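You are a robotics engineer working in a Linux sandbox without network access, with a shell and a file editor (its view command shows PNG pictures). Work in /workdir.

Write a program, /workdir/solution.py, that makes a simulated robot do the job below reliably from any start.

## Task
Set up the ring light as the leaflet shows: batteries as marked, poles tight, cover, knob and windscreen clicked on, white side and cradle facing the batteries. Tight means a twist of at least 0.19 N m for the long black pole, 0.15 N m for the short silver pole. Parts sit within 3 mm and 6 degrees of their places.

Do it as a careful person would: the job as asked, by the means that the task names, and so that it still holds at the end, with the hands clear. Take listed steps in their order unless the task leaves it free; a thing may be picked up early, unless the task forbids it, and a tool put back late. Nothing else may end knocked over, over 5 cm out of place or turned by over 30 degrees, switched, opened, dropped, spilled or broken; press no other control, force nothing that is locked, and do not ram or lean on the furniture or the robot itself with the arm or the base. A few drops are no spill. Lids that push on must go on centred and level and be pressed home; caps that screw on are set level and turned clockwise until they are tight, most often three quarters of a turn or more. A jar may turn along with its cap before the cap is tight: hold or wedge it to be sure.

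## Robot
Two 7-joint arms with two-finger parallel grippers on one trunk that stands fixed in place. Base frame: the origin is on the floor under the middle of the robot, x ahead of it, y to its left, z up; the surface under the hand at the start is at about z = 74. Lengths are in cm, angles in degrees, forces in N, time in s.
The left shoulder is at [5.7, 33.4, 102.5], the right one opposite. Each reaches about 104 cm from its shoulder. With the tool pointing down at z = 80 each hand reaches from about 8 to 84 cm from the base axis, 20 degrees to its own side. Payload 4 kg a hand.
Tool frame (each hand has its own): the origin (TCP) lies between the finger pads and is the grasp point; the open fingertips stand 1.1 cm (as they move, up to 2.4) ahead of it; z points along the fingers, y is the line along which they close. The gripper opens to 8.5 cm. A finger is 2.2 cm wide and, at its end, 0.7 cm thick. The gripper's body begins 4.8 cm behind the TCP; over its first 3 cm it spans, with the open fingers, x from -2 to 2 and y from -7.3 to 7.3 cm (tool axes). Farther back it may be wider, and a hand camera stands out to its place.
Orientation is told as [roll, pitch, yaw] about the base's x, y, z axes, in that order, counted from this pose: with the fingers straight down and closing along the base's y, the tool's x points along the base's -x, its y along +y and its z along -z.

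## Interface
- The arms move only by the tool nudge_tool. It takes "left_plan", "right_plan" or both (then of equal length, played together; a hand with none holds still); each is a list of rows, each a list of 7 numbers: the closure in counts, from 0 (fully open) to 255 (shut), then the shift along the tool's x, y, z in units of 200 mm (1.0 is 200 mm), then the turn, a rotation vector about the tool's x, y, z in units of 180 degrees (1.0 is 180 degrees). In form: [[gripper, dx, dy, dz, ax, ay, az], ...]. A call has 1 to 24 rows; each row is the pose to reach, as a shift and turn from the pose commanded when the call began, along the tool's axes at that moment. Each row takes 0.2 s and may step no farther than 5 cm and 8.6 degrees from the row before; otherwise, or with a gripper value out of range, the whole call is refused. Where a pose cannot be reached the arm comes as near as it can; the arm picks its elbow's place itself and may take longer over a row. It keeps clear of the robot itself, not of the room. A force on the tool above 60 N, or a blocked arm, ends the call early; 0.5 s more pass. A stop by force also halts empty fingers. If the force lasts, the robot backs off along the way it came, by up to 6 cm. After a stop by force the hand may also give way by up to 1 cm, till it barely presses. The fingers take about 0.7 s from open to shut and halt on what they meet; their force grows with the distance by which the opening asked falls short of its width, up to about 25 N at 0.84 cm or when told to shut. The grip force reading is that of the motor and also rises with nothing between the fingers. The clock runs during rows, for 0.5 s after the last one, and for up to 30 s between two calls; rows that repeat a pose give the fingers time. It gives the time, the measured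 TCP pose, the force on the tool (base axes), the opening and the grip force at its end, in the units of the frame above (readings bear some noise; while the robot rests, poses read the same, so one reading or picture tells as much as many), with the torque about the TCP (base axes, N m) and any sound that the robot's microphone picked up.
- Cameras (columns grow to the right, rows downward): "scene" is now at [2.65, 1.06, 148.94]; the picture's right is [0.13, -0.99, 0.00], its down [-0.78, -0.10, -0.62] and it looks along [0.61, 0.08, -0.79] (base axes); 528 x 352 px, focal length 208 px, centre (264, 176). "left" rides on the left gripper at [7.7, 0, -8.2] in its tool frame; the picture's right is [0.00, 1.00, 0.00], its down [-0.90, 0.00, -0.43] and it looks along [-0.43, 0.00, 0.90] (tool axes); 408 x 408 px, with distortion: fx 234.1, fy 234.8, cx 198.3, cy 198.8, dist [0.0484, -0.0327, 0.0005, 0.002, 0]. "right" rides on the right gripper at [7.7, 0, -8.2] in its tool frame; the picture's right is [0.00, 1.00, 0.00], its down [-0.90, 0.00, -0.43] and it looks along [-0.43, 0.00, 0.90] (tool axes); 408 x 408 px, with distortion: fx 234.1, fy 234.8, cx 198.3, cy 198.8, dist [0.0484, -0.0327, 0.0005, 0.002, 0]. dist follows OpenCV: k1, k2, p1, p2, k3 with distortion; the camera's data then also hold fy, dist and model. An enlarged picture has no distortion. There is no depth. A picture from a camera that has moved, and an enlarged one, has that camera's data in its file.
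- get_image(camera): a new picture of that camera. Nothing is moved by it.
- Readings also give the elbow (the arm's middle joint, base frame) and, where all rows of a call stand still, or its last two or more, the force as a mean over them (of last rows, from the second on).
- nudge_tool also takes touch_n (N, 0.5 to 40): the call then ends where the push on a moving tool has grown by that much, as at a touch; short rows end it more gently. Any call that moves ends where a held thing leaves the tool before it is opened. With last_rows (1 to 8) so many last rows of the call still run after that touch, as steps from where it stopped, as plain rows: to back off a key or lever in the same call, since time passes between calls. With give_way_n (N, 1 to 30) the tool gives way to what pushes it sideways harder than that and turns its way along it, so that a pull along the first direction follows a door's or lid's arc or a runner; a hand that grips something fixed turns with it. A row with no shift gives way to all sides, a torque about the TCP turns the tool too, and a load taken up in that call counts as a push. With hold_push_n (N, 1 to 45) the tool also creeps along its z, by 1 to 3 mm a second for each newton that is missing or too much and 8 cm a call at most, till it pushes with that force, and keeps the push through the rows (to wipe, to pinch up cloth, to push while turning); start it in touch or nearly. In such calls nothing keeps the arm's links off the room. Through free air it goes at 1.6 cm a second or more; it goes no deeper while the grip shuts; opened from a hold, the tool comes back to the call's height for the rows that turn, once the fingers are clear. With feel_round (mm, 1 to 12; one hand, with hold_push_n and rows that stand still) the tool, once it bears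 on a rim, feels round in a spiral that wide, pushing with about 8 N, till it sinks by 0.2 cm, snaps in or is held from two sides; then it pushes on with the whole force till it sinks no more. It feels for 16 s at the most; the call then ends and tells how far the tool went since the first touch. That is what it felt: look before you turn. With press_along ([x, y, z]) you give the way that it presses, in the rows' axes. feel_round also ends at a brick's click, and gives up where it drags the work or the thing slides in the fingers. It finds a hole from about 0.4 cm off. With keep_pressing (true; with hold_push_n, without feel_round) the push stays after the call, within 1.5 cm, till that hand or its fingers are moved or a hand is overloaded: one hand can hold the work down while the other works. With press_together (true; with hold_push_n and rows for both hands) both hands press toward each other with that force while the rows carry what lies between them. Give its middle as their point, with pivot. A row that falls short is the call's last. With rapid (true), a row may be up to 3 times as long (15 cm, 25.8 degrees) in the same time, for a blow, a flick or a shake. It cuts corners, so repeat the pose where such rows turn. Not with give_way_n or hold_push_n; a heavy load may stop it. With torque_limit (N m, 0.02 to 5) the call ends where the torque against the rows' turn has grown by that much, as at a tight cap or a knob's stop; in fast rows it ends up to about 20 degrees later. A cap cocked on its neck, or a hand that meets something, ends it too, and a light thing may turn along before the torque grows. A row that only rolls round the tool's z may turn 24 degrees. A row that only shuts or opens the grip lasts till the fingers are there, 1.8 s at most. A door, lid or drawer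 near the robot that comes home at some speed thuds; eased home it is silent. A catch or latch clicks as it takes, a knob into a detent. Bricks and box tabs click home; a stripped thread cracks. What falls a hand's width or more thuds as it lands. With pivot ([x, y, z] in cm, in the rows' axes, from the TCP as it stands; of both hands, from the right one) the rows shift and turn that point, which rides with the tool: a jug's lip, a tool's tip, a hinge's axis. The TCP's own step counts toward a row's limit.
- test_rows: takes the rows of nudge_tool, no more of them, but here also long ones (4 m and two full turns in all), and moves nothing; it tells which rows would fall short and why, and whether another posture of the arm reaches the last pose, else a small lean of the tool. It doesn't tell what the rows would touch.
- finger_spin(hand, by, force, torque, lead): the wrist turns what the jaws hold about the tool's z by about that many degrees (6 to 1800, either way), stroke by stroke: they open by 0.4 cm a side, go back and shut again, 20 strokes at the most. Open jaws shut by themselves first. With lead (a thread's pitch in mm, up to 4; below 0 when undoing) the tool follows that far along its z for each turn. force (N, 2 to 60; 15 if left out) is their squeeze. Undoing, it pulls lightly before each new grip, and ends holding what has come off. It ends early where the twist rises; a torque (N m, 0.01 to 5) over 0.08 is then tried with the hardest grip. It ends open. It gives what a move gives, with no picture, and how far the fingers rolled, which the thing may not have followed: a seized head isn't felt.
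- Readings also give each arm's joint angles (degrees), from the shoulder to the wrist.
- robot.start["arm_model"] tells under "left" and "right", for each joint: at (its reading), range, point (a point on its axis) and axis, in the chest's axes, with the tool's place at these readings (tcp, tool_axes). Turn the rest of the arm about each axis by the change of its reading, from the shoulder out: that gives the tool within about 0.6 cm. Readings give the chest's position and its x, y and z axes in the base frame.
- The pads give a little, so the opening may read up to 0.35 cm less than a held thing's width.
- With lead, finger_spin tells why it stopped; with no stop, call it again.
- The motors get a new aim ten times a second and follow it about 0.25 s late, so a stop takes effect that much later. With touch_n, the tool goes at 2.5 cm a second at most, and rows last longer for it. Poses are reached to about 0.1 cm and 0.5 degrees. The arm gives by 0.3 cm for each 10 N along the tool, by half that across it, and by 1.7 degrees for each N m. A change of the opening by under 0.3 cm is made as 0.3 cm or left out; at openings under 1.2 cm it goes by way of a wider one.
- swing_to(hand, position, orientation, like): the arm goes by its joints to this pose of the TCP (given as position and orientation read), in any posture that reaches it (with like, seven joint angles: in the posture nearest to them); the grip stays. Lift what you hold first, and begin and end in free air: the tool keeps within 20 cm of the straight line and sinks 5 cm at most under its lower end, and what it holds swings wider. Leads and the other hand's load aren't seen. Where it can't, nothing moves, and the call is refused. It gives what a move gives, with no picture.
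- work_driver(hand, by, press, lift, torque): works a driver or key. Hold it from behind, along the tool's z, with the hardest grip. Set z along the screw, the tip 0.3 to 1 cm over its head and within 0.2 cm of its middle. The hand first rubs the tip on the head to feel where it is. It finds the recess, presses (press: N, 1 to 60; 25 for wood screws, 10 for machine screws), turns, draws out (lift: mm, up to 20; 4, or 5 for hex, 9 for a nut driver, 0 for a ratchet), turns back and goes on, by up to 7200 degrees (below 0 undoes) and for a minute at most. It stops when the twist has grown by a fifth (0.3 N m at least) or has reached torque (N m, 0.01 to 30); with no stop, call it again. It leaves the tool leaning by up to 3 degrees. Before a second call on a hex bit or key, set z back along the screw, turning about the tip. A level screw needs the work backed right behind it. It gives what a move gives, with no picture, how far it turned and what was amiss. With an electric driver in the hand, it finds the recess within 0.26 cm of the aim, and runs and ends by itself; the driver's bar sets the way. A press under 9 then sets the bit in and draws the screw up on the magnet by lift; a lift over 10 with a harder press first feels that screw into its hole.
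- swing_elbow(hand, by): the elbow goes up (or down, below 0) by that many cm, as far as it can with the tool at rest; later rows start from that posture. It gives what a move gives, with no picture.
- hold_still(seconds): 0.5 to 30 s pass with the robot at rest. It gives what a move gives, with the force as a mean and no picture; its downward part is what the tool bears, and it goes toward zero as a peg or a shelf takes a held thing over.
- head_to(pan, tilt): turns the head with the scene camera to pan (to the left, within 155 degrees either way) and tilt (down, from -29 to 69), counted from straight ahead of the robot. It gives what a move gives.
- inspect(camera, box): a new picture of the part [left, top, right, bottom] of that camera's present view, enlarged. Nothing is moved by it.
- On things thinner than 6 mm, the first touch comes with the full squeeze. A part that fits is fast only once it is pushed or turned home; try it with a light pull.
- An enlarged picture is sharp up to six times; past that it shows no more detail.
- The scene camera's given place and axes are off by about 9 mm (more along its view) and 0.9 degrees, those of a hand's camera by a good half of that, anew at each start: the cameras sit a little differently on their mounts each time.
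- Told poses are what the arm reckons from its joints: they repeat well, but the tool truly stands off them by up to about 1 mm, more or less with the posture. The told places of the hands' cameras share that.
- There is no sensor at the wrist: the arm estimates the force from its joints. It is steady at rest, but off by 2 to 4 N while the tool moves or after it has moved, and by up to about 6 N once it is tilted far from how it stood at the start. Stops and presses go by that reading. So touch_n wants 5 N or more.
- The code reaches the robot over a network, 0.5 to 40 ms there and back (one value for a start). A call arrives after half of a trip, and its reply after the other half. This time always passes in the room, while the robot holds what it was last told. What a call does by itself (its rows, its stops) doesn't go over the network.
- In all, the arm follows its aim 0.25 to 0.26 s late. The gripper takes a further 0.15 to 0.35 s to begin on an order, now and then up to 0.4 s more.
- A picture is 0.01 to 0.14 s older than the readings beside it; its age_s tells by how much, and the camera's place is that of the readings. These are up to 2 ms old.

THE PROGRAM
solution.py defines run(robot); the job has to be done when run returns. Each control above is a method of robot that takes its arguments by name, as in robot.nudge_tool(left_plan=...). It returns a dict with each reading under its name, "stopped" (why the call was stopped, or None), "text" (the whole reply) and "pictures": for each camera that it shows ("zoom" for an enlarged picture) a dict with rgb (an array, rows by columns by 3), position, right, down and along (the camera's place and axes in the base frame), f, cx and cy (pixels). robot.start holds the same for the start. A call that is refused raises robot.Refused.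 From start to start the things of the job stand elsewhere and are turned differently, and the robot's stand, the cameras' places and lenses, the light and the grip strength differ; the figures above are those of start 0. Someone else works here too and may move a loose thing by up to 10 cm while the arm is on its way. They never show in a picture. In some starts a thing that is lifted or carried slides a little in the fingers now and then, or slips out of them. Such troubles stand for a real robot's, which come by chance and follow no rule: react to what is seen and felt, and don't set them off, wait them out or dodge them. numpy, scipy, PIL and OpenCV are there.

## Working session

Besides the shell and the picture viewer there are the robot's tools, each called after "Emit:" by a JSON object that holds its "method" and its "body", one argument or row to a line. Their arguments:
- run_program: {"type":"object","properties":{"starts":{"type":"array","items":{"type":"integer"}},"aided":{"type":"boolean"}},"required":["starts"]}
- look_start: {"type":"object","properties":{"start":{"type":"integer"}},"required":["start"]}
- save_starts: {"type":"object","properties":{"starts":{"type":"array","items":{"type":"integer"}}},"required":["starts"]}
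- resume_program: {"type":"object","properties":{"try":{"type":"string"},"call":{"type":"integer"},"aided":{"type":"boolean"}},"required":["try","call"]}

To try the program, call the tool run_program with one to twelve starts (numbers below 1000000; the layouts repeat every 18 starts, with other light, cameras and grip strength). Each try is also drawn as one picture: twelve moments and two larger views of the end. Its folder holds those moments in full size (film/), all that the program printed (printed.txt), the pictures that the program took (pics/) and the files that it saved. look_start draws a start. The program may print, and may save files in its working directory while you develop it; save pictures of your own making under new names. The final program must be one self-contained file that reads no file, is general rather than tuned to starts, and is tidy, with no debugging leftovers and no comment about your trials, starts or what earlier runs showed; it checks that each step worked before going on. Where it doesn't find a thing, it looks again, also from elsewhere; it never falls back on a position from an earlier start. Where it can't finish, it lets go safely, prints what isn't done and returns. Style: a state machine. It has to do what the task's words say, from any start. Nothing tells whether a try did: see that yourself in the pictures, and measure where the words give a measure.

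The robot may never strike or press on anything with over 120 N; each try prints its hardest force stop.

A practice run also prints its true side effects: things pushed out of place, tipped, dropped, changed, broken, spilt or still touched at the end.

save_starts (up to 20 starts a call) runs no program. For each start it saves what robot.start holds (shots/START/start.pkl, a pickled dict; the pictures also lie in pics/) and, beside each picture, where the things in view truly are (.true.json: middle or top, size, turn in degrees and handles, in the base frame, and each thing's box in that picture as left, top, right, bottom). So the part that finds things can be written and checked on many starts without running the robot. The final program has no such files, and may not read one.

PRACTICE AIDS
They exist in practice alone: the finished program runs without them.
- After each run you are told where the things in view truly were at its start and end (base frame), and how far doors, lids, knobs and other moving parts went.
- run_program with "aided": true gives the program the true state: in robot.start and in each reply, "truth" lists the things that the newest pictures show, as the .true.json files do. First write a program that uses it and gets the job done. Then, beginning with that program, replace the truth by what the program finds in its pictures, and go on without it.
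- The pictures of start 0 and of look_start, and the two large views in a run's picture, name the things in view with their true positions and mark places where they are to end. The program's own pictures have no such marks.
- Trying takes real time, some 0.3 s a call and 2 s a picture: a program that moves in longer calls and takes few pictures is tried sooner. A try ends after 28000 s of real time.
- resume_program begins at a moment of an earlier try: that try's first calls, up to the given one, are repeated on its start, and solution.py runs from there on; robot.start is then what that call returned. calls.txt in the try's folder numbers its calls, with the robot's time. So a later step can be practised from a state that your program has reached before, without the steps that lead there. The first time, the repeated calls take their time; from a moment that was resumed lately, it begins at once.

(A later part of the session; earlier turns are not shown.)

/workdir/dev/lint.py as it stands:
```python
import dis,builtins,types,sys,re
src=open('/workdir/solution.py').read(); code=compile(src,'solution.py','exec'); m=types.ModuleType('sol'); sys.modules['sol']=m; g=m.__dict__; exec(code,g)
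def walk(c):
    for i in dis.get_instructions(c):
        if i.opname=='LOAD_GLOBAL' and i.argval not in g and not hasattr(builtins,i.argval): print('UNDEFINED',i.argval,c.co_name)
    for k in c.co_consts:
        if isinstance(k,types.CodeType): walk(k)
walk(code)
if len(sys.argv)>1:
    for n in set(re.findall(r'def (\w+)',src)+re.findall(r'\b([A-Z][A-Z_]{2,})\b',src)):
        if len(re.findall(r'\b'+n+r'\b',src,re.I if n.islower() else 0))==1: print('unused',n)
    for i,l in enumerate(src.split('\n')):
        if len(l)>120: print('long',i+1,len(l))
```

View /workdir/v/b.png

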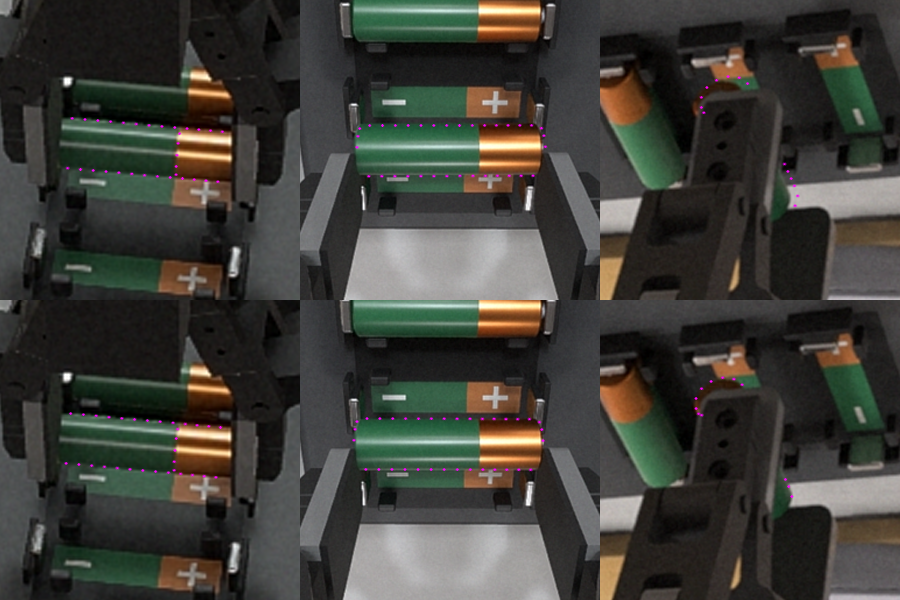

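```bash
cd /workdir && cat dev/build.sh && ls && diff -r src v/src_031 | head -120
```

```text
#!/bin/bash
# build.sh [final] | [STOP_AT QUIT_AT RESUME]
cd /workdir
if [ "$1" = final ]; then cat src/*.py | grep -v '# dev$' > solution.py
else (cat src/*.py dev/harness.py; echo "STOP_AT=${1:-0}; QUIT_AT=${2:-99}; RESUME='$3'; DROPS={$DROPS}; STEPS=tuple(s for s in STEPS if s.name not in '$SKIP')") > solution.py; fi
python dev/lint.py; wc -l solution.py
dev
pics
runs
shots
solution.py
src
start0
v
diff -r src/f_scene.py v/src_031/f_scene.py
9d8
< KNOB_REVERSED = turned_about(frame(), SHAPES['knob'].centre, 180 * EX)
28,42d26
< def reversal(body, views, others):
<     """How clearly a knob's hole shows in what is taken for its top; below 0 where it is the right way round."""
<     votes, circle = 0.0, spins(body.name)[::3, :3, 0]
<     for view, end in itertools.product(views, (-1, 1)):
<         face = (1 + end) * body.shape.centre
<         inner, outer = (apply(body.pose, face + radius * circle) for radius in (0.22, 0.75))
<         sight = view.pose[:3, 3] - apply(body.pose, face)
<         facing = end * unit(sight) @ body.pose[:3, 2]
<         weight = ramp(facing, 0.25, 0.5) * ramp(facing * view.f / length(sight), 1.5, 3.5)
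<         if view.sees(np.vstack([inner, outer]), others).all():
<             middle, rim = (view.at(view.tone[..., 0], view.project(points)[0]).min() for points in (inner, outer))
<             votes += end * weight * np.clip(0.99 - middle / rim, -0.04, 0.15)
<     return votes
< 
< 
165,168d148
<         as_before = 1 if thing.pose is None else pose[:3, 2] @ thing.pose[:3, 2]
<         log('  reversal %.2f' % (thing.name == 'knob' and reversal(best, views, known)), quiet=thing.name != 'knob')  # dev
<         if thing.name == 'knob' and reversal(best, views, known) > 0.025 * as_before:
<             pose = pose @ KNOB_REVERSED
diff -r src/i_job.py v/src_031/i_job.py
304,306d303
<         if part.name == 'knob' and reversal(part, views, self.scene.around(part)) > 0.08:
<             move.held, self.origin = move.held @ KNOB_REVERSED, self.origin @ KNOB_REVERSED
<             raise Setback('the knob is the wrong way round')
```

```bash
cd /workdir && dev/build.sh final && awk 'length > 120' solution.py | head && grep -n "log(\|# dev" solution.py | head && python -c "import solution" && cp solution.py v/solution_032.py && cp -r src v/src_032
```

```text
2514 solution.py
743:        tint = length(np.log(pixels[:, [0, 2]] / pixels[:, 1:2]))
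823:            miss = sum((np.log(rgb[..., channel] / rgb[..., 1]) - value) ** 2
```

Emit:
{"method": "run_program", "body": {
  "starts": [106,107,108,109,110,111]
}}

```text
start 106: the program ran to its end; ended at 1022 s after 642 calls; force stops 0; side effects: none; picture: runs/032_start106/film.png
truly, at the start (base frame, cm): ring light foot middle [68.5, -3.0, 77.8], turned -90.0 degrees; crossbar middle [71.4, 21.3, 76.3], turned -94.0 degrees; small light ring middle [72.8, -31.9, 84.4], turned -91.0 degrees; phone cradle middle [60.9, -36.2, 79.6], turned -91.0 degrees; microphone middle [81.2, -33.1, 75.1], turned -83.0 degrees; battery middle [77.9, 23.1, 74.7], turned -112.0 degrees; battery middle [63.8, 42.0, 74.7], turned -14.0 degrees; battery middle [65.0, 22.2, 75.8], turned 119.0 degrees; battery cover middle [62.9, 14.0, 76.7], turned 99.0 degrees; dimmer knob middle [55.4, 27.1, 76.0], turned -111.0 degrees; long black pole middle [61.9, -21.9, 79.3], turned -100.0 degrees; short silver pole middle [53.3, -12.5, 75.3], turned -136.0 degrees; foam windscreen middle [69.4, -12.4, 75.7], turned 172.0 degrees; battery parts board middle [64.9, 21.8, 74.9], turned -94.0 degrees; ring parts board middle [66.3, -28.8, 75.5], turned -91.0 degrees
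truly, at the end (base frame, cm): ring light foot middle [63.9, -3.5, 77.8], turned -90.0 degrees; crossbar middle [69.4, -3.5, 79.8], turned -90.0 degrees; small light ring middle [69.4, -3.5, 101.5], turned -91.0 degrees; phone cradle middle [69.1, 7.0, 83.5], turned -90.0 degrees; microphone middle [69.4, -14.0, 83.2], turned -180.0 degrees; battery middle [57.8, -1.0, 76.3], turned -89.0 degrees; battery middle [63.9, -1.0, 76.4], turned -90.0 degrees; battery middle [60.9, -1.0, 76.3], turned -90.0 degrees; battery cover middle [60.8, -1.0, 77.2], turned 90.0 degrees; dimmer knob middle [59.4, -8.0, 76.8], turned -154.0 degrees; long black pole middle [69.4, -3.5, 84.4], turned -87.0 degrees; short silver pole middle [69.4, -3.5, 90.7], turned -148.0 degrees; foam windscreen middle [69.4, -14.0, 87.1], turned 23.0 degrees; ring parts board middle [66.3, -28.8, 75.5], turned -91.0 degrees
carry, crossbar: stopped in row 9 (right hand): the held thing left the tool; the commanded pose is now the measured one
The ring light is set up.

start 107: the program ran to its end; ended at 1049 s after 662 calls; force stops 0; side effects: none; picture: runs/032_start107/film.png
truly, at the start (base frame, cm): ring light foot middle [68.5, 7.0, 77.8], turned -90.0 degrees; crossbar middle [72.9, 33.3, 76.3], turned -80.0 degrees; small light ring middle [73.2, -23.0, 84.4], turned -96.0 degrees; phone cradle middle [60.9, -26.2, 79.6], turned -96.0 degrees; microphone middle [68.9, -16.7, 79.3], turned 72.0 degrees; battery middle [60.4, 49.0, 74.7], turned -34.0 degrees; battery middle [78.0, 44.4, 74.7], turned -77.0 degrees; battery middle [66.2, 34.4, 75.8], turned 96.0 degrees; battery cover middle [59.3, 24.6, 76.7], turned -67.0 degrees; dimmer knob middle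 [54.5, 32.5, 75.2], turned -75.0 degrees; long black pole middle [83.3, -24.4, 75.3], turned -100.0 degrees; short silver pole middle [80.4, -27.9, 75.3], turned -90.0 degrees; foam windscreen middle [66.9, -22.7, 77.0], turned 86.0 degrees; battery parts board middle [66.5, 32.2, 74.9], turned -80.0 degrees
truly, at the end (base frame, cm): ring light foot middle [64.6, 8.7, 77.8], turned -89.0 degrees; crossbar middle [70.1, 8.8, 79.8], turned -89.0 degrees; small light ring middle [70.1, 8.7, 101.5], turned -89.0 degrees; phone cradle middle [69.7, 19.3, 83.5], turned -89.0 degrees; microphone middle [70.2, -1.7, 83.2], turned 0.0 degrees; battery middle [61.6, 11.2, 76.3], turned -90.0 degrees; battery middle [58.6, 11.2, 76.3], turned -89.0 degrees; battery middle [64.6, 11.2, 76.3], turned -90.0 degrees; battery cover middle [61.6, 11.2, 77.2], turned -89.0 degrees; dimmer knob middle [60.1, 4.2, 76.8], turned 115.0 degrees; long black pole middle [70.1, 8.8, 84.4], turned 125.0 degrees; short silver pole middle [70.1, 8.8, 90.7], turned -43.0 degrees; foam windscreen middle [70.2, -1.7, 87.1], turned 66.0 degrees
carry, windscreen: stopped in row 1 (right hand): the held thing left the tool; the commanded pose is now the measured one
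The ring light is set up.

start 108: the program ran to its end; ended at 931 s after 526 calls; force stops 0; side effects: none; picture: runs/032_start108/film.png
truly, at the start (base frame, cm): ring light foot middle [58.5, 7.0, 77.8], turned -90.0 degrees; crossbar middle [60.6, 31.3, 76.3], turned -90.0 degrees; small light ring middle [64.3, -22.5, 84.4], turned -74.0 degrees; phone cradle middle [54.2, -30.1, 79.6], turned -74.0 degrees; microphone middle [61.3, -24.8, 79.3], turned 111.0 degrees; battery middle [53.5, 15.3, 74.7], turned -180.0 degrees; battery middle [52.0, 50.1, 74.7], turned -11.0 degrees; battery middle [66.8, 21.9, 74.7], turned 95.0 degrees; battery cover middle [44.2, 25.5, 76.7], turned 168.0 degrees; dimmer knob middle [66.1, 40.4, 75.4], turned -6.0 degrees; long black pole middle [47.5, -24.2, 79.3], turned 108.0 degrees; short silver pole middle [71.7, -14.6, 75.3], turned -72.0 degrees; foam windscreen middle [48.5, -15.3, 77.0], turned 147.0 degrees; battery parts board middle [54.1, 31.3, 74.9], turned -90.0 degrees; ring parts board middle [57.2, -21.4, 75.5], turned -74.0 degrees
truly, at the end (base frame, cm): ring light foot middle [58.5, 7.0, 77.8], turned -90.0 degrees; crossbar middle [64.0, 6.9, 79.8], turned -90.0 degrees; small light ring middle [64.0, 7.0, 101.5], turned -91.0 degrees; phone cradle middle [63.7, 17.4, 83.5], turned -90.0 degrees; microphone middle [64.0, -3.5, 83.2], turned 89.0 degrees; battery middle [52.5, 9.5, 76.3], turned -90.0 degrees; battery middle [55.5, 9.5, 76.3], turned -90.0 degrees; battery middle [58.5, 9.5, 76.3], turned -90.0 degrees; battery cover middle [55.5, 9.5, 77.2], turned 90.0 degrees; dimmer knob middle [54.0, 2.5, 76.8], turned -99.0 degrees; long black pole middle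 [64.0, 7.0, 84.4], turned 108.0 degrees; short silver pole middle [64.0, 7.0, 90.7], turned 38.0 degrees; foam windscreen middle [64.0, -3.5, 87.1], turned -15.0 degrees; battery parts board middle [54.1, 31.3, 74.9], turned -90.0 degrees; ring parts board middle [57.2, -21.4, 75.5], turned -74.0 degrees
The ring light is set up.

start 109: the program ran to its end; ended at 801 s after 486 calls; force stops 0; side effects: none; picture: runs/032_start109/film.png
truly, at the start (base frame, cm): ring light foot middle [58.5, 2.0, 77.8], turned -90.0 degrees; crossbar middle [64.1, 28.6, 76.3], turned -87.0 degrees; small light ring middle [62.5, -23.9, 84.4], turned -89.0 degrees; phone cradle middle [50.8, -28.7, 79.6], turned -89.0 degrees; microphone middle [68.2, -30.2, 78.2], turned -109.0 degrees; battery middle [69.5, 39.4, 74.7], turned -94.0 degrees; battery middle [52.5, 40.4, 75.8], turned 174.0 degrees; battery middle [45.5, 40.7, 75.5], turned 168.0 degrees; battery cover middle [55.5, 18.8, 76.7], turned 32.0 degrees; dimmer knob middle [58.0, 29.3, 76.0], turned -7.0 degrees; long black pole middle [59.5, -40.9, 75.2], turned -3.0 degrees; short silver pole middle [57.5, -14.7, 78.6], turned 34.0 degrees; foam windscreen middle [55.7, -23.3, 77.0], turned 51.0 degrees; ring parts board middle [56.0, -21.1, 75.5], turned -89.0 degrees; battery parts board middle [57.6, 28.3, 74.9], turned -87.0 degrees
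truly, at the end (base frame, cm): ring light foot middle [58.5, 2.0, 77.8], turned -90.0 degrees; crossbar middle [64.0, 2.0, 79.8], turned -90.0 degrees; small light ring middle [64.0, 2.0, 101.5], turned -90.0 degrees; phone cradle middle [63.8, 12.5, 83.5], turned -90.0 degrees; microphone middle [64.0, -8.5, 83.2], turned -90.0 degrees; battery middle [52.5, 4.5, 76.3], turned -91.0 degrees; battery middle [58.5, 4.5, 76.3], turned -90.0 degrees; battery middle [55.5, 4.5, 76.3], turned -90.0 degrees; battery cover middle [55.5, 4.5, 77.2], turned 90.0 degrees; dimmer knob middle [54.0, -2.5, 76.8], turned -45.0 degrees; long black pole middle [64.0, 2.0, 84.4], turned -98.0 degrees; short silver pole middle [64.0, 2.0, 90.7], turned -130.0 degrees; foam windscreen middle [64.0, -8.5, 87.1], turned -129.0 degrees; ring parts board middle [56.0, -21.1, 75.5], turned -89.0 degrees; battery parts board middle [57.6, 28.2, 74.9], turned -87.0 degrees
The ring light is set up.

start 110: the program ran to its end; ended at 1184 s after 710 calls; force stops 0; side effects: none; picture: runs/032_start110/film.png
truly, at the start (base frame, cm): ring light foot middle [58.5, 7.0, 77.8], turned -90.0 degrees; crossbar middle [60.4, 32.3, 76.3], turned -87.0 degrees; small light ring middle [63.0, -23.9, 84.4], turned -93.0 degrees; phone cradle middle [51.1, -27.9, 79.6], turned -93.0 degrees; microphone middle [58.8, -8.0, 79.3], turned 39.0 degrees; battery middle [69.0, 27.8, 74.7], turned -82.0 degrees; battery middle [54.6, 44.2, 75.8], turned -91.0 degrees; battery middle [47.2, 34.7, 76.2], turned 3.0 degrees; battery cover middle [49.8, 26.7, 76.7], turned -131.0 degrees; dimmer knob middle [54.4, 16.8, 75.2], turned 16.0 degrees; short silver pole middle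 [46.6, -24.6, 78.6], turned -5.0 degrees; foam windscreen middle [49.9, -7.8, 77.0], turned 162.0 degrees; battery parts board middle [53.9, 31.9, 74.9], turned -87.0 degrees; ring parts board middle [56.7, -20.6, 75.5], turned -93.0 degrees; A-marked shoe rack shelf middle [86.5, 15.5, 75.9], turned 5.0 degrees
truly, at the end (base frame, cm): ring light foot middle [58.5, 7.0, 77.8], turned -90.0 degrees; crossbar middle [64.1, 7.0, 79.8], turned -90.0 degrees; small light ring middle [64.0, 7.0, 101.5], turned -91.0 degrees; phone cradle middle [63.7, 17.5, 83.5], turned -89.0 degrees; microphone middle [64.1, -3.5, 83.2], turned -2.0 degrees; battery middle [58.5, 9.5, 76.4], turned -89.0 degrees; battery middle [55.6, 9.5, 76.3], turned -90.0 degrees; battery middle [52.5, 9.5, 76.3], turned -90.0 degrees; battery cover middle [55.5, 9.5, 77.2], turned -90.0 degrees; dimmer knob middle [54.0, 2.5, 76.8], turned 100.0 degrees; long black pole middle [64.0, 7.0, 84.4], turned -30.0 degrees; short silver pole middle [64.0, 7.0, 90.7], turned 7.0 degrees; foam windscreen middle [64.1, -3.5, 87.1], turned -177.0 degrees; battery parts board middle [53.9, 32.0, 74.9], turned -87.0 degrees; ring parts board middle [56.7, -20.6, 75.5], turned -93.0 degrees
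align, cover: the cover is not seen in the hand
carry, crossbar: stopped in row 8 (left hand): the held thing left the tool; the commanded pose is now the measured one
grip, black pole: stopped in row 4 (right hand): the held thing left the tool; the commanded pose is now the measured one
The ring light is set up.

start 111: the program ran to its end; ended at 1263 s after 850 calls; force stops 0; side effects: none; picture: runs/032_start111/film.png
truly, at the start (base frame, cm): ring light foot middle [63.5, -3.0, 77.8], turned -90.0 degrees; crossbar middle [69.8, 22.6, 76.3], turned -86.0 degrees; small light ring middle [68.6, -30.4, 84.4], turned -81.0 degrees; phone cradle middle [57.6, -36.7, 79.6], turned -81.0 degrees; microphone middle [62.9, -17.5, 79.3], turned 156.0 degrees; battery middle [63.8, 23.2, 75.8], turned 78.0 degrees; battery middle [49.7, 32.0, 74.7], turned 108.0 degrees; battery middle [54.5, 22.1, 75.8], turned -165.0 degrees; battery cover middle [60.2, 13.8, 76.7], turned -55.0 degrees; dimmer knob middle [57.2, 36.0, 75.4], turned -114.0 degrees; long black pole middle [50.0, -19.6, 79.3], turned 13.0 degrees; short silver pole middle [56.5, -20.3, 78.6], turned 40.0 degrees; foam windscreen middle [63.8, -40.5, 77.0], turned -89.0 degrees; battery parts board middle [63.3, 22.2, 74.9], turned -86.0 degrees; ring parts board middle [61.7, -28.4, 75.5], turned -81.0 degrees
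truly, at the end (base frame, cm): ring light foot middle [63.5, -3.0, 77.8], turned -90.0 degrees; crossbar middle [69.0, -3.0, 79.8], turned -90.0 degrees; small light ring middle [69.0, -3.0, 101.5], turned -90.0 degrees; phone cradle middle [68.8, 7.4, 83.5], turned -90.0 degrees; microphone middle [69.0, -13.5, 83.2], turned 180.0 degrees; battery middle [63.5, -0.5, 76.4], turned -90.0 degrees; battery middle [57.5, -0.5, 76.3], turned -90.0 degrees; battery middle [60.5, -0.5, 76.3], turned -90.0 degrees; battery cover middle [60.5, -0.5, 77.2], turned -90.0 degrees; dimmer knob middle [59.0, -7.5, 76.8], turned 58.0 degrees; long black pole middle [69.0, -3.0, 84.4], turned 2.0 degrees; short silver pole middle [69.0, -3.0, 90.7], turned -10.0 degrees; foam windscreen middle [69.0, -13.5, 87.1], turned 28.0 degrees; battery parts board middle [63.3, 22.2, 74.9], turned -86.0 degrees
grip, battery: stopped in row 4 (left hand): the held thing left the tool; the commanded pose is now the measured one
grip, battery: stopped in row 4 (left hand): the held thing left the tool; the commanded pose is now the measured one
carry, battery: stopped in row 6 (left hand): the held thing left the tool; the commanded pose is now the measured one
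grip, battery: the hand met something
grip, battery: stopped in row 4 (left hand): the held thing left the tool; the commanded pose is now the measured one
The ring light is set up.
```

View /workdir/runs/032_start111/film.png

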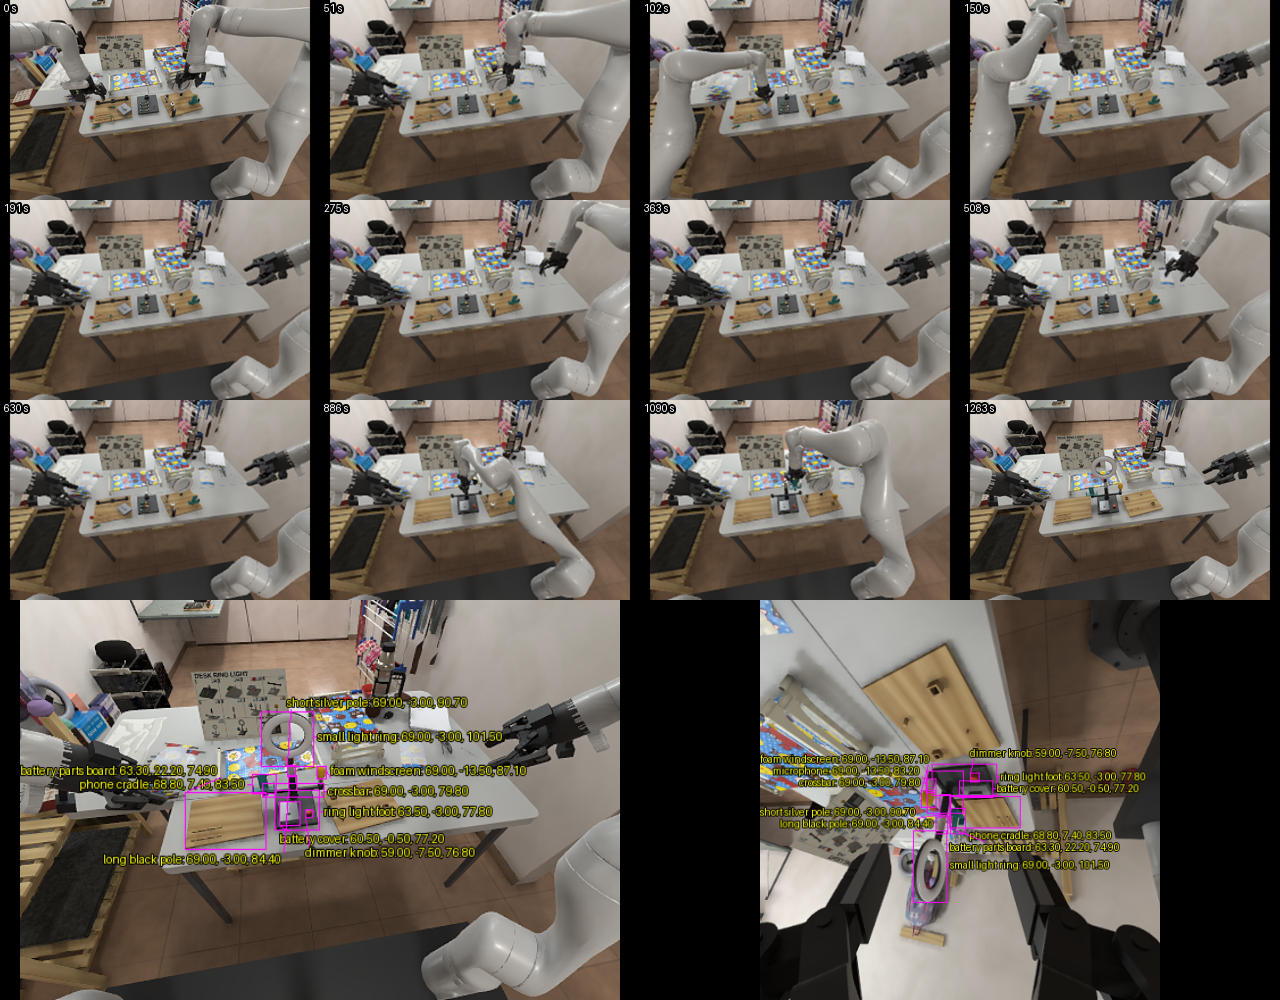

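```bash
cd /workdir && ls runs/032_start111 && grep -n "left the tool" runs/032_start111/calls.txt | cut -c1-300; head -5 runs/032_start111/calls.txt | cut -c1-400; wc -l runs/032_start111/calls.txt; ls runs/032_start111/pics | wc -l
```

```text
calls.txt
film
film.png
pics
printed.txt
solution.py
1 0.0 s inspect
2 1.3 s nudge_tool
3 13.9 s swing_to
4 13.9 s inspect
5 15.0 s nudge_tool
850 runs/032_start111/calls.txt
708
```

```bash
cd /workdir && ls runs/032_start111/pics | grep png | head -220 | tr '\n' ' '; echo; cat dev/see.py; cat dev/harness.py | head -120
```

```text
000_left.png 000_right.png 000_scene.png 001_zoom.png 005_zoom.png 011_zoom.png 014_zoom.png 018_zoom.png 021_zoom.png 026_zoom.png 030_zoom.png 033_zoom.png 036_zoom.png 040_zoom.png 045_zoom.png 046_zoom.png 047_zoom.png 052_zoom.png 053_zoom.png 054_zoom.png 063_zoom.png 064_zoom.png 065_zoom.png 067_zoom.png 068_zoom.png 069_zoom.png 072_zoom.png 073_zoom.png 074_zoom.png 076_zoom.png 077_zoom.png 078_zoom.png 080_zoom.png 081_zoom.png 082_zoom.png 088_zoom.png 089_zoom.png 090_zoom.png 091_zoom.png 092_zoom.png 097_zoom.png 098_zoom.png 099_zoom.png 111_zoom.png 115_zoom.png 118_zoom.png 121_zoom.png 126_zoom.png 129_zoom.png 132_zoom.png 136_zoom.png 139_zoom.png 144_zoom.png 145_zoom.png 146_zoom.png 151_zoom.png 152_zoom.png 153_zoom.png 164_zoom.png 168_zoom.png 171_zoom.png 174_zoom.png 179_zoom.png 182_zoom.png 185_zoom.png 188_zoom.png 191_zoom.png 196_zoom.png 197_zoom.png 198_zoom.png 201_zoom.png 205_zoom.png 208_zoom.png 211_zoom.png 215_zoom.png 218_zoom.png 222_zoom.png 225_zoom.png 228_zoom.png 232_zoom.png 233_zoom.png 234_zoom.png 239_zoom.png 240_zoom.png 241_zoom.png 254_zoom.png 257_zoom.png 260_zoom.png 263_zoom.png 268_zoom.png 271_zoom.png 274_zoom.png 277_zoom.png 280_zoom.png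 285_zoom.png 286_zoom.png 287_zoom.png 290_zoom.png 293_zoom.png 296_zoom.png 300_zoom.png 304_zoom.png 307_zoom.png 310_zoom.png 313_zoom.png 316_zoom.png 321_zoom.png 322_zoom.png 323_zoom.png 329_zoom.png 330_zoom.png 331_zoom.png 337_zoom.png 338_zoom.png 339_zoom.png 341_zoom.png 342_zoom.png 343_zoom.png 345_zoom.png 346_zoom.png 347_zoom.png 356_zoom.png 357_zoom.png 358_zoom.png 359_zoom.png 360_zoom.png 364_zoom.png 365_zoom.png 366_zoom.png 375_zoom.png 378_zoom.png 381_zoom.png 384_zoom.png 388_zoom.png 391_zoom.png 394_zoom.png 397_zoom.png 400_zoom.png 405_zoom.png 406_zoom.png 407_zoom.png 411_zoom.png 412_zoom.png 413_zoom.png 424_zoom.png 427_zoom.png 430_zoom.png 433_zoom.png 437_zoom.png 440_zoom.png 443_zoom.png 446_zoom.png 450_zoom.png 454_zoom.png 455_zoom.png 456_zoom.png 459_zoom.png 462_zoom.png 465_zoom.png 468_zoom.png 472_zoom.png 476_zoom.png 479_zoom.png 482_zoom.png 485_zoom.png 489_zoom.png 490_zoom.png 491_zoom.png 497_zoom.png 498_zoom.png 499_zoom.png 507_zoom.png 508_zoom.png 509_zoom.png 511_zoom.png 512_zoom.png 513_zoom.png 523_zoom.png 524_zoom.png 525_zoom.png 526_zoom.png 527_zoom.png 531_zoom.png 532_zoom.png 533_zoom.png 539_zoom.png 540_zoom.png 541_zoom.png 543_zoom.png 544_zoom.png 545_zoom.png 553_zoom.png 554_zoom.png 555_zoom.png 556_zoom.png 557_zoom.png 562_zoom.png 563_zoom.png 564_zoom.png 573_zoom.png 574_zoom.png 575_zoom.png 577_zoom.png 578_zoom.png 579_zoom.png 582_zoom.png 583_zoom.png 584_zoom.png 586_zoom.png 587_zoom.png 588_zoom.png 590_zoom.png 591_zoom.png 592_zoom.png 602_zoom.png 603_zoom.png 604_zoom.png 605_zoom.png 606_zoom.png 610_zoom.png 
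"""see.py RUN:CALL:x,y,z:radius ... : the best views of the last survey before a call"""
exec(open('/workdir/dev/rp.py').read())
ims=[]
for a in sys.argv[1:]:
    run,call,at,r=a.split(':'); at=np.array(eval(at),float)
    c=int([s for s in states(run) if 'SURVEY' in s and int(s[:4])<=int(call)][-1][:4]); e=int([s for s in states(run) if int(s[:4])>c][0][:4]); J=job(run,e); vs=views(run,c,J,12)
    vs=sorted([v for v in vs if v.sees(at[None])[0]],key=lambda v:-v.f/v.project(at)[1])
    ims+=[draw(v,J.scene.loose,at,float(r),280,J.scene.found) for v in (vs*4)[:4]]
cv2.imwrite('/workdir/v/a.png',mont(ims,4))


# ---- development harness
import os, pickle, time, glob, traceback, sys, copy
np.set_printoptions(precision=2, suppress=True, linewidth=220)
cv2.setNumThreads(1)
_NAMES={'ring light foot':'foot','crossbar':'crossbar','small light ring':'ring','phone cradle':'cradle','microphone':'microphone','battery':'battery','battery cover':'cover','dimmer knob':'knob','long black pole':'black pole','short silver pole':'silver pole','foam windscreen':'windscreen','battery parts board':'board','ring parts board':'board'}
class _D: file=None; calls=0; truth=[]; t=0; t0=time.time(); pics=0; stop=None; job=None
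def log(*a,quiet=False):
    if not quiet: print(*a,file=_D.file or sys.stdout,flush=True)
def pose_text(p): return '%s %s'%(p[:3,3].round(2),turn_of(p).round(1))
def describe(b):
    if hasattr(b,'grip'):
        T=b; pick=T.part.pose@T.grip; put=T.target@invert(T.held)
        return '%s %s final=%s cost %.1f w %.1f tilt %.0f>%.0f grip %s pick %s put %s'%(T.part.name,T.arm.side,T.final,T.cost,T.width,angle_between(pick[:3,2],-EZ),angle_between(put[:3,2],-EZ),T.grip[:3,3],pick[:3,3],put[:3,3])
    s='%s yaw %.1f tilt %.1f'%(b.centre,heading(b.pose[:,2 if abs(b.pose[2,2])<.7 else 0]),angle_between(b.pose[:3,2],EZ))
    c=[t for t in _D.truth if _NAMES.get(t['name'])==b.name]
    if c:
        t=min(c,key=lambda t:length(t['centre']-b.centre)); s+=' | err %s yaw %d tilt %d'%(b.centre-t['centre'],t['yaw'],t['tilt'])
    return s
class _Proxy:
    def __init__(s,robot): s._r=robot; s.Refused=robot.Refused; s.start=robot.start
    def __getattr__(s,name):
        def call(**k):
            _D.calls+=1
            try: r=getattr(s._r,name)(**k)
            except s.Refused as e: log('      #%d REFUSED'%_D.calls,name,e); raise
            if name=='inspect':
                new=r.get('truth') or []
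                if r.get('t',0)-_D.t>.01 or _D.moved: _D.truth=[]
                _D.moved=False; _D.t=r.get('t',0)+5; _D.truth+=new
                c=dict(r['pictures']['zoom']); c['rgb']=cv2.imencode('.png',c['rgb'])[1]
                pickle.dump((k['camera'],c,_plain(_D.job.link.readings),new),open('rec/v%04d.pkl'%_D.calls,'wb'))
            elif name=='test_rows':
                if 'fall short' in r['text']: log('      #%d test'%_D.calls,r['text'][:200])
            else:
                _D.moved=True
                h=k.get('hand') or ('left' if 'left_plan' in k else 'right'); o={a:(round(b,2) if isinstance(b,float) else b) for a,b in k.items() if a in('touch_n','hold_push_n','feel_round','torque')}
                log('      #%d %s %s%s t=%.0f'%(_D.calls,name[:5],h[0],len(k.get(h+'_plan','')) or '',r['t']),o or '',np.array(r[h+'_position']),'F',np.array(r[h+'_contact_force']),'w',r[h+'_opening'],r[h+'_grasp_force'],r.get('heard') or '',r.get('fingers rolled') or '',(r['stopped'] or '').replace('the force on the tool changed by as much as was asked','TOUCH|').split('|')[0][:150])
            return r
        return call
_D.moved=True; _ALL=STEPS
def _plain(r): return {k:v for k,v in r.items() if k not in('pictures','text','truth')}
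class _Pk(pickle.Pickler):
    def persistent_id(s,o):
        if isinstance(o,_Proxy): return ('robot',)
        if isinstance(o,Step): return ('step',[x is o for x in _ALL].index(True))
        if isinstance(o,State): return ('state',o.name)
        if isinstance(o,Shape):
            for k,v in SHAPES.items():
                if v is o: return ('shape',k)
        if isinstance(o,type) and globals().get(o.__name__) is o: return ('class',o.__name__)
class _Up(pickle.Unpickler):
    def persistent_load(s,p):
        return s.robot if p[0]=='robot' else _ALL[p[1]] if p[0]=='step' else State[p[1]] if p[0]=='state' else SHAPES[p[1]] if p[0]=='shape' else globals()[p[1]]
def load_job(f,robot=None):
    u=_Up(open(f,'rb')); u.robot=robot; J=u.load(); J.scene.__dict__.setdefault('phantoms',[]); J.__dict__.setdefault('previous',None); J.__dict__.setdefault('draws',0); J.scene.__dict__.setdefault('credits',{t:1 for t in J.scene.things}); return J
def checkpoint(job):
    log('%s %s call %d t=%.0f real %.0f'%(job.state.name,job.step and job.step.name,_D.calls,job.link.readings['t'],time.time()-_D.t0))
    job.link.readings=_plain(job.link.readings)
    for l in job.eyes.lenses.values(): l['rgb']=np.zeros(l['rgb'].shape[:2]+(0,))
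    _Pk(open('rec/s%04d_%s.pkl'%(_D.calls,job.state.name),'wb')).dump(job)
    if time.time()-_D.t0>2100 or os.path.exists('/workdir/STOP') or os.path.exists('STOP') or STOP_AT and len(job.done)>=STOP_AT or job.setbacks>=QUIT_AT and job.state==State.RECOVER: raise KeyboardInterrupt
_print=print
def print(*a,**k):
    if 'file' in k or not _D.file or ', ' not in str(a[0])[:12]: _print(*a,**k)
    if 'file' not in k and _D.file: log('!!',*a)
_follow=Arm.follow; _D.dropped=set()
def _drop_follow(arm,poses,**k):
    J=_D.job
    if J and J.state==State.CARRY and arm is J.transfer.arm and J.transfer.part not in _D.dropped:
        _D.dropped.add(J.transfer.part); dice=np.random.default_rng()
        if dice.random()<DROPS.get(J.transfer.part.name,DROPS.get('*',0)):
            n=int(dice.integers(1,min(len(poses),26)+1)); _follow(arm,poses[:n]); c=arm.closure
            arm.set_opening(arm.opening+1.2); arm.set_opening(WIDE_OPEN*(1-c/255)); arm.play(arm.still_rows(3))
            raise Setback('TEST DROP %s'%arm.pose[:3,3].round())
    return _follow(arm,poses,**k)
Arm.follow=_drop_follow
def run(robot):
    _D.file=open('log.txt','w'); _D.t0=time.time(); os.makedirs('rec',exist_ok=True); proxy=_Proxy(robot)
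    if robot.start['t']>1:
        f=RESUME; job=load_job(f,proxy); _D.calls=int(os.path.basename(f)[1:5])
        log('resume',f,job.link.readings['t'],robot.start['t'])
        if 'left_position' in robot.start: job.link.readings=robot.start
    else: job=Job(proxy)
    _D.job=job
    try: job.run()
    except KeyboardInterrupt: print('halted',len(job.done))
    except Exception: log(traceback.format_exc()); print('CRASH',traceback.format_exc()[-400:])
    log('END real %.0f'%(time.time()-_D.t0))
```

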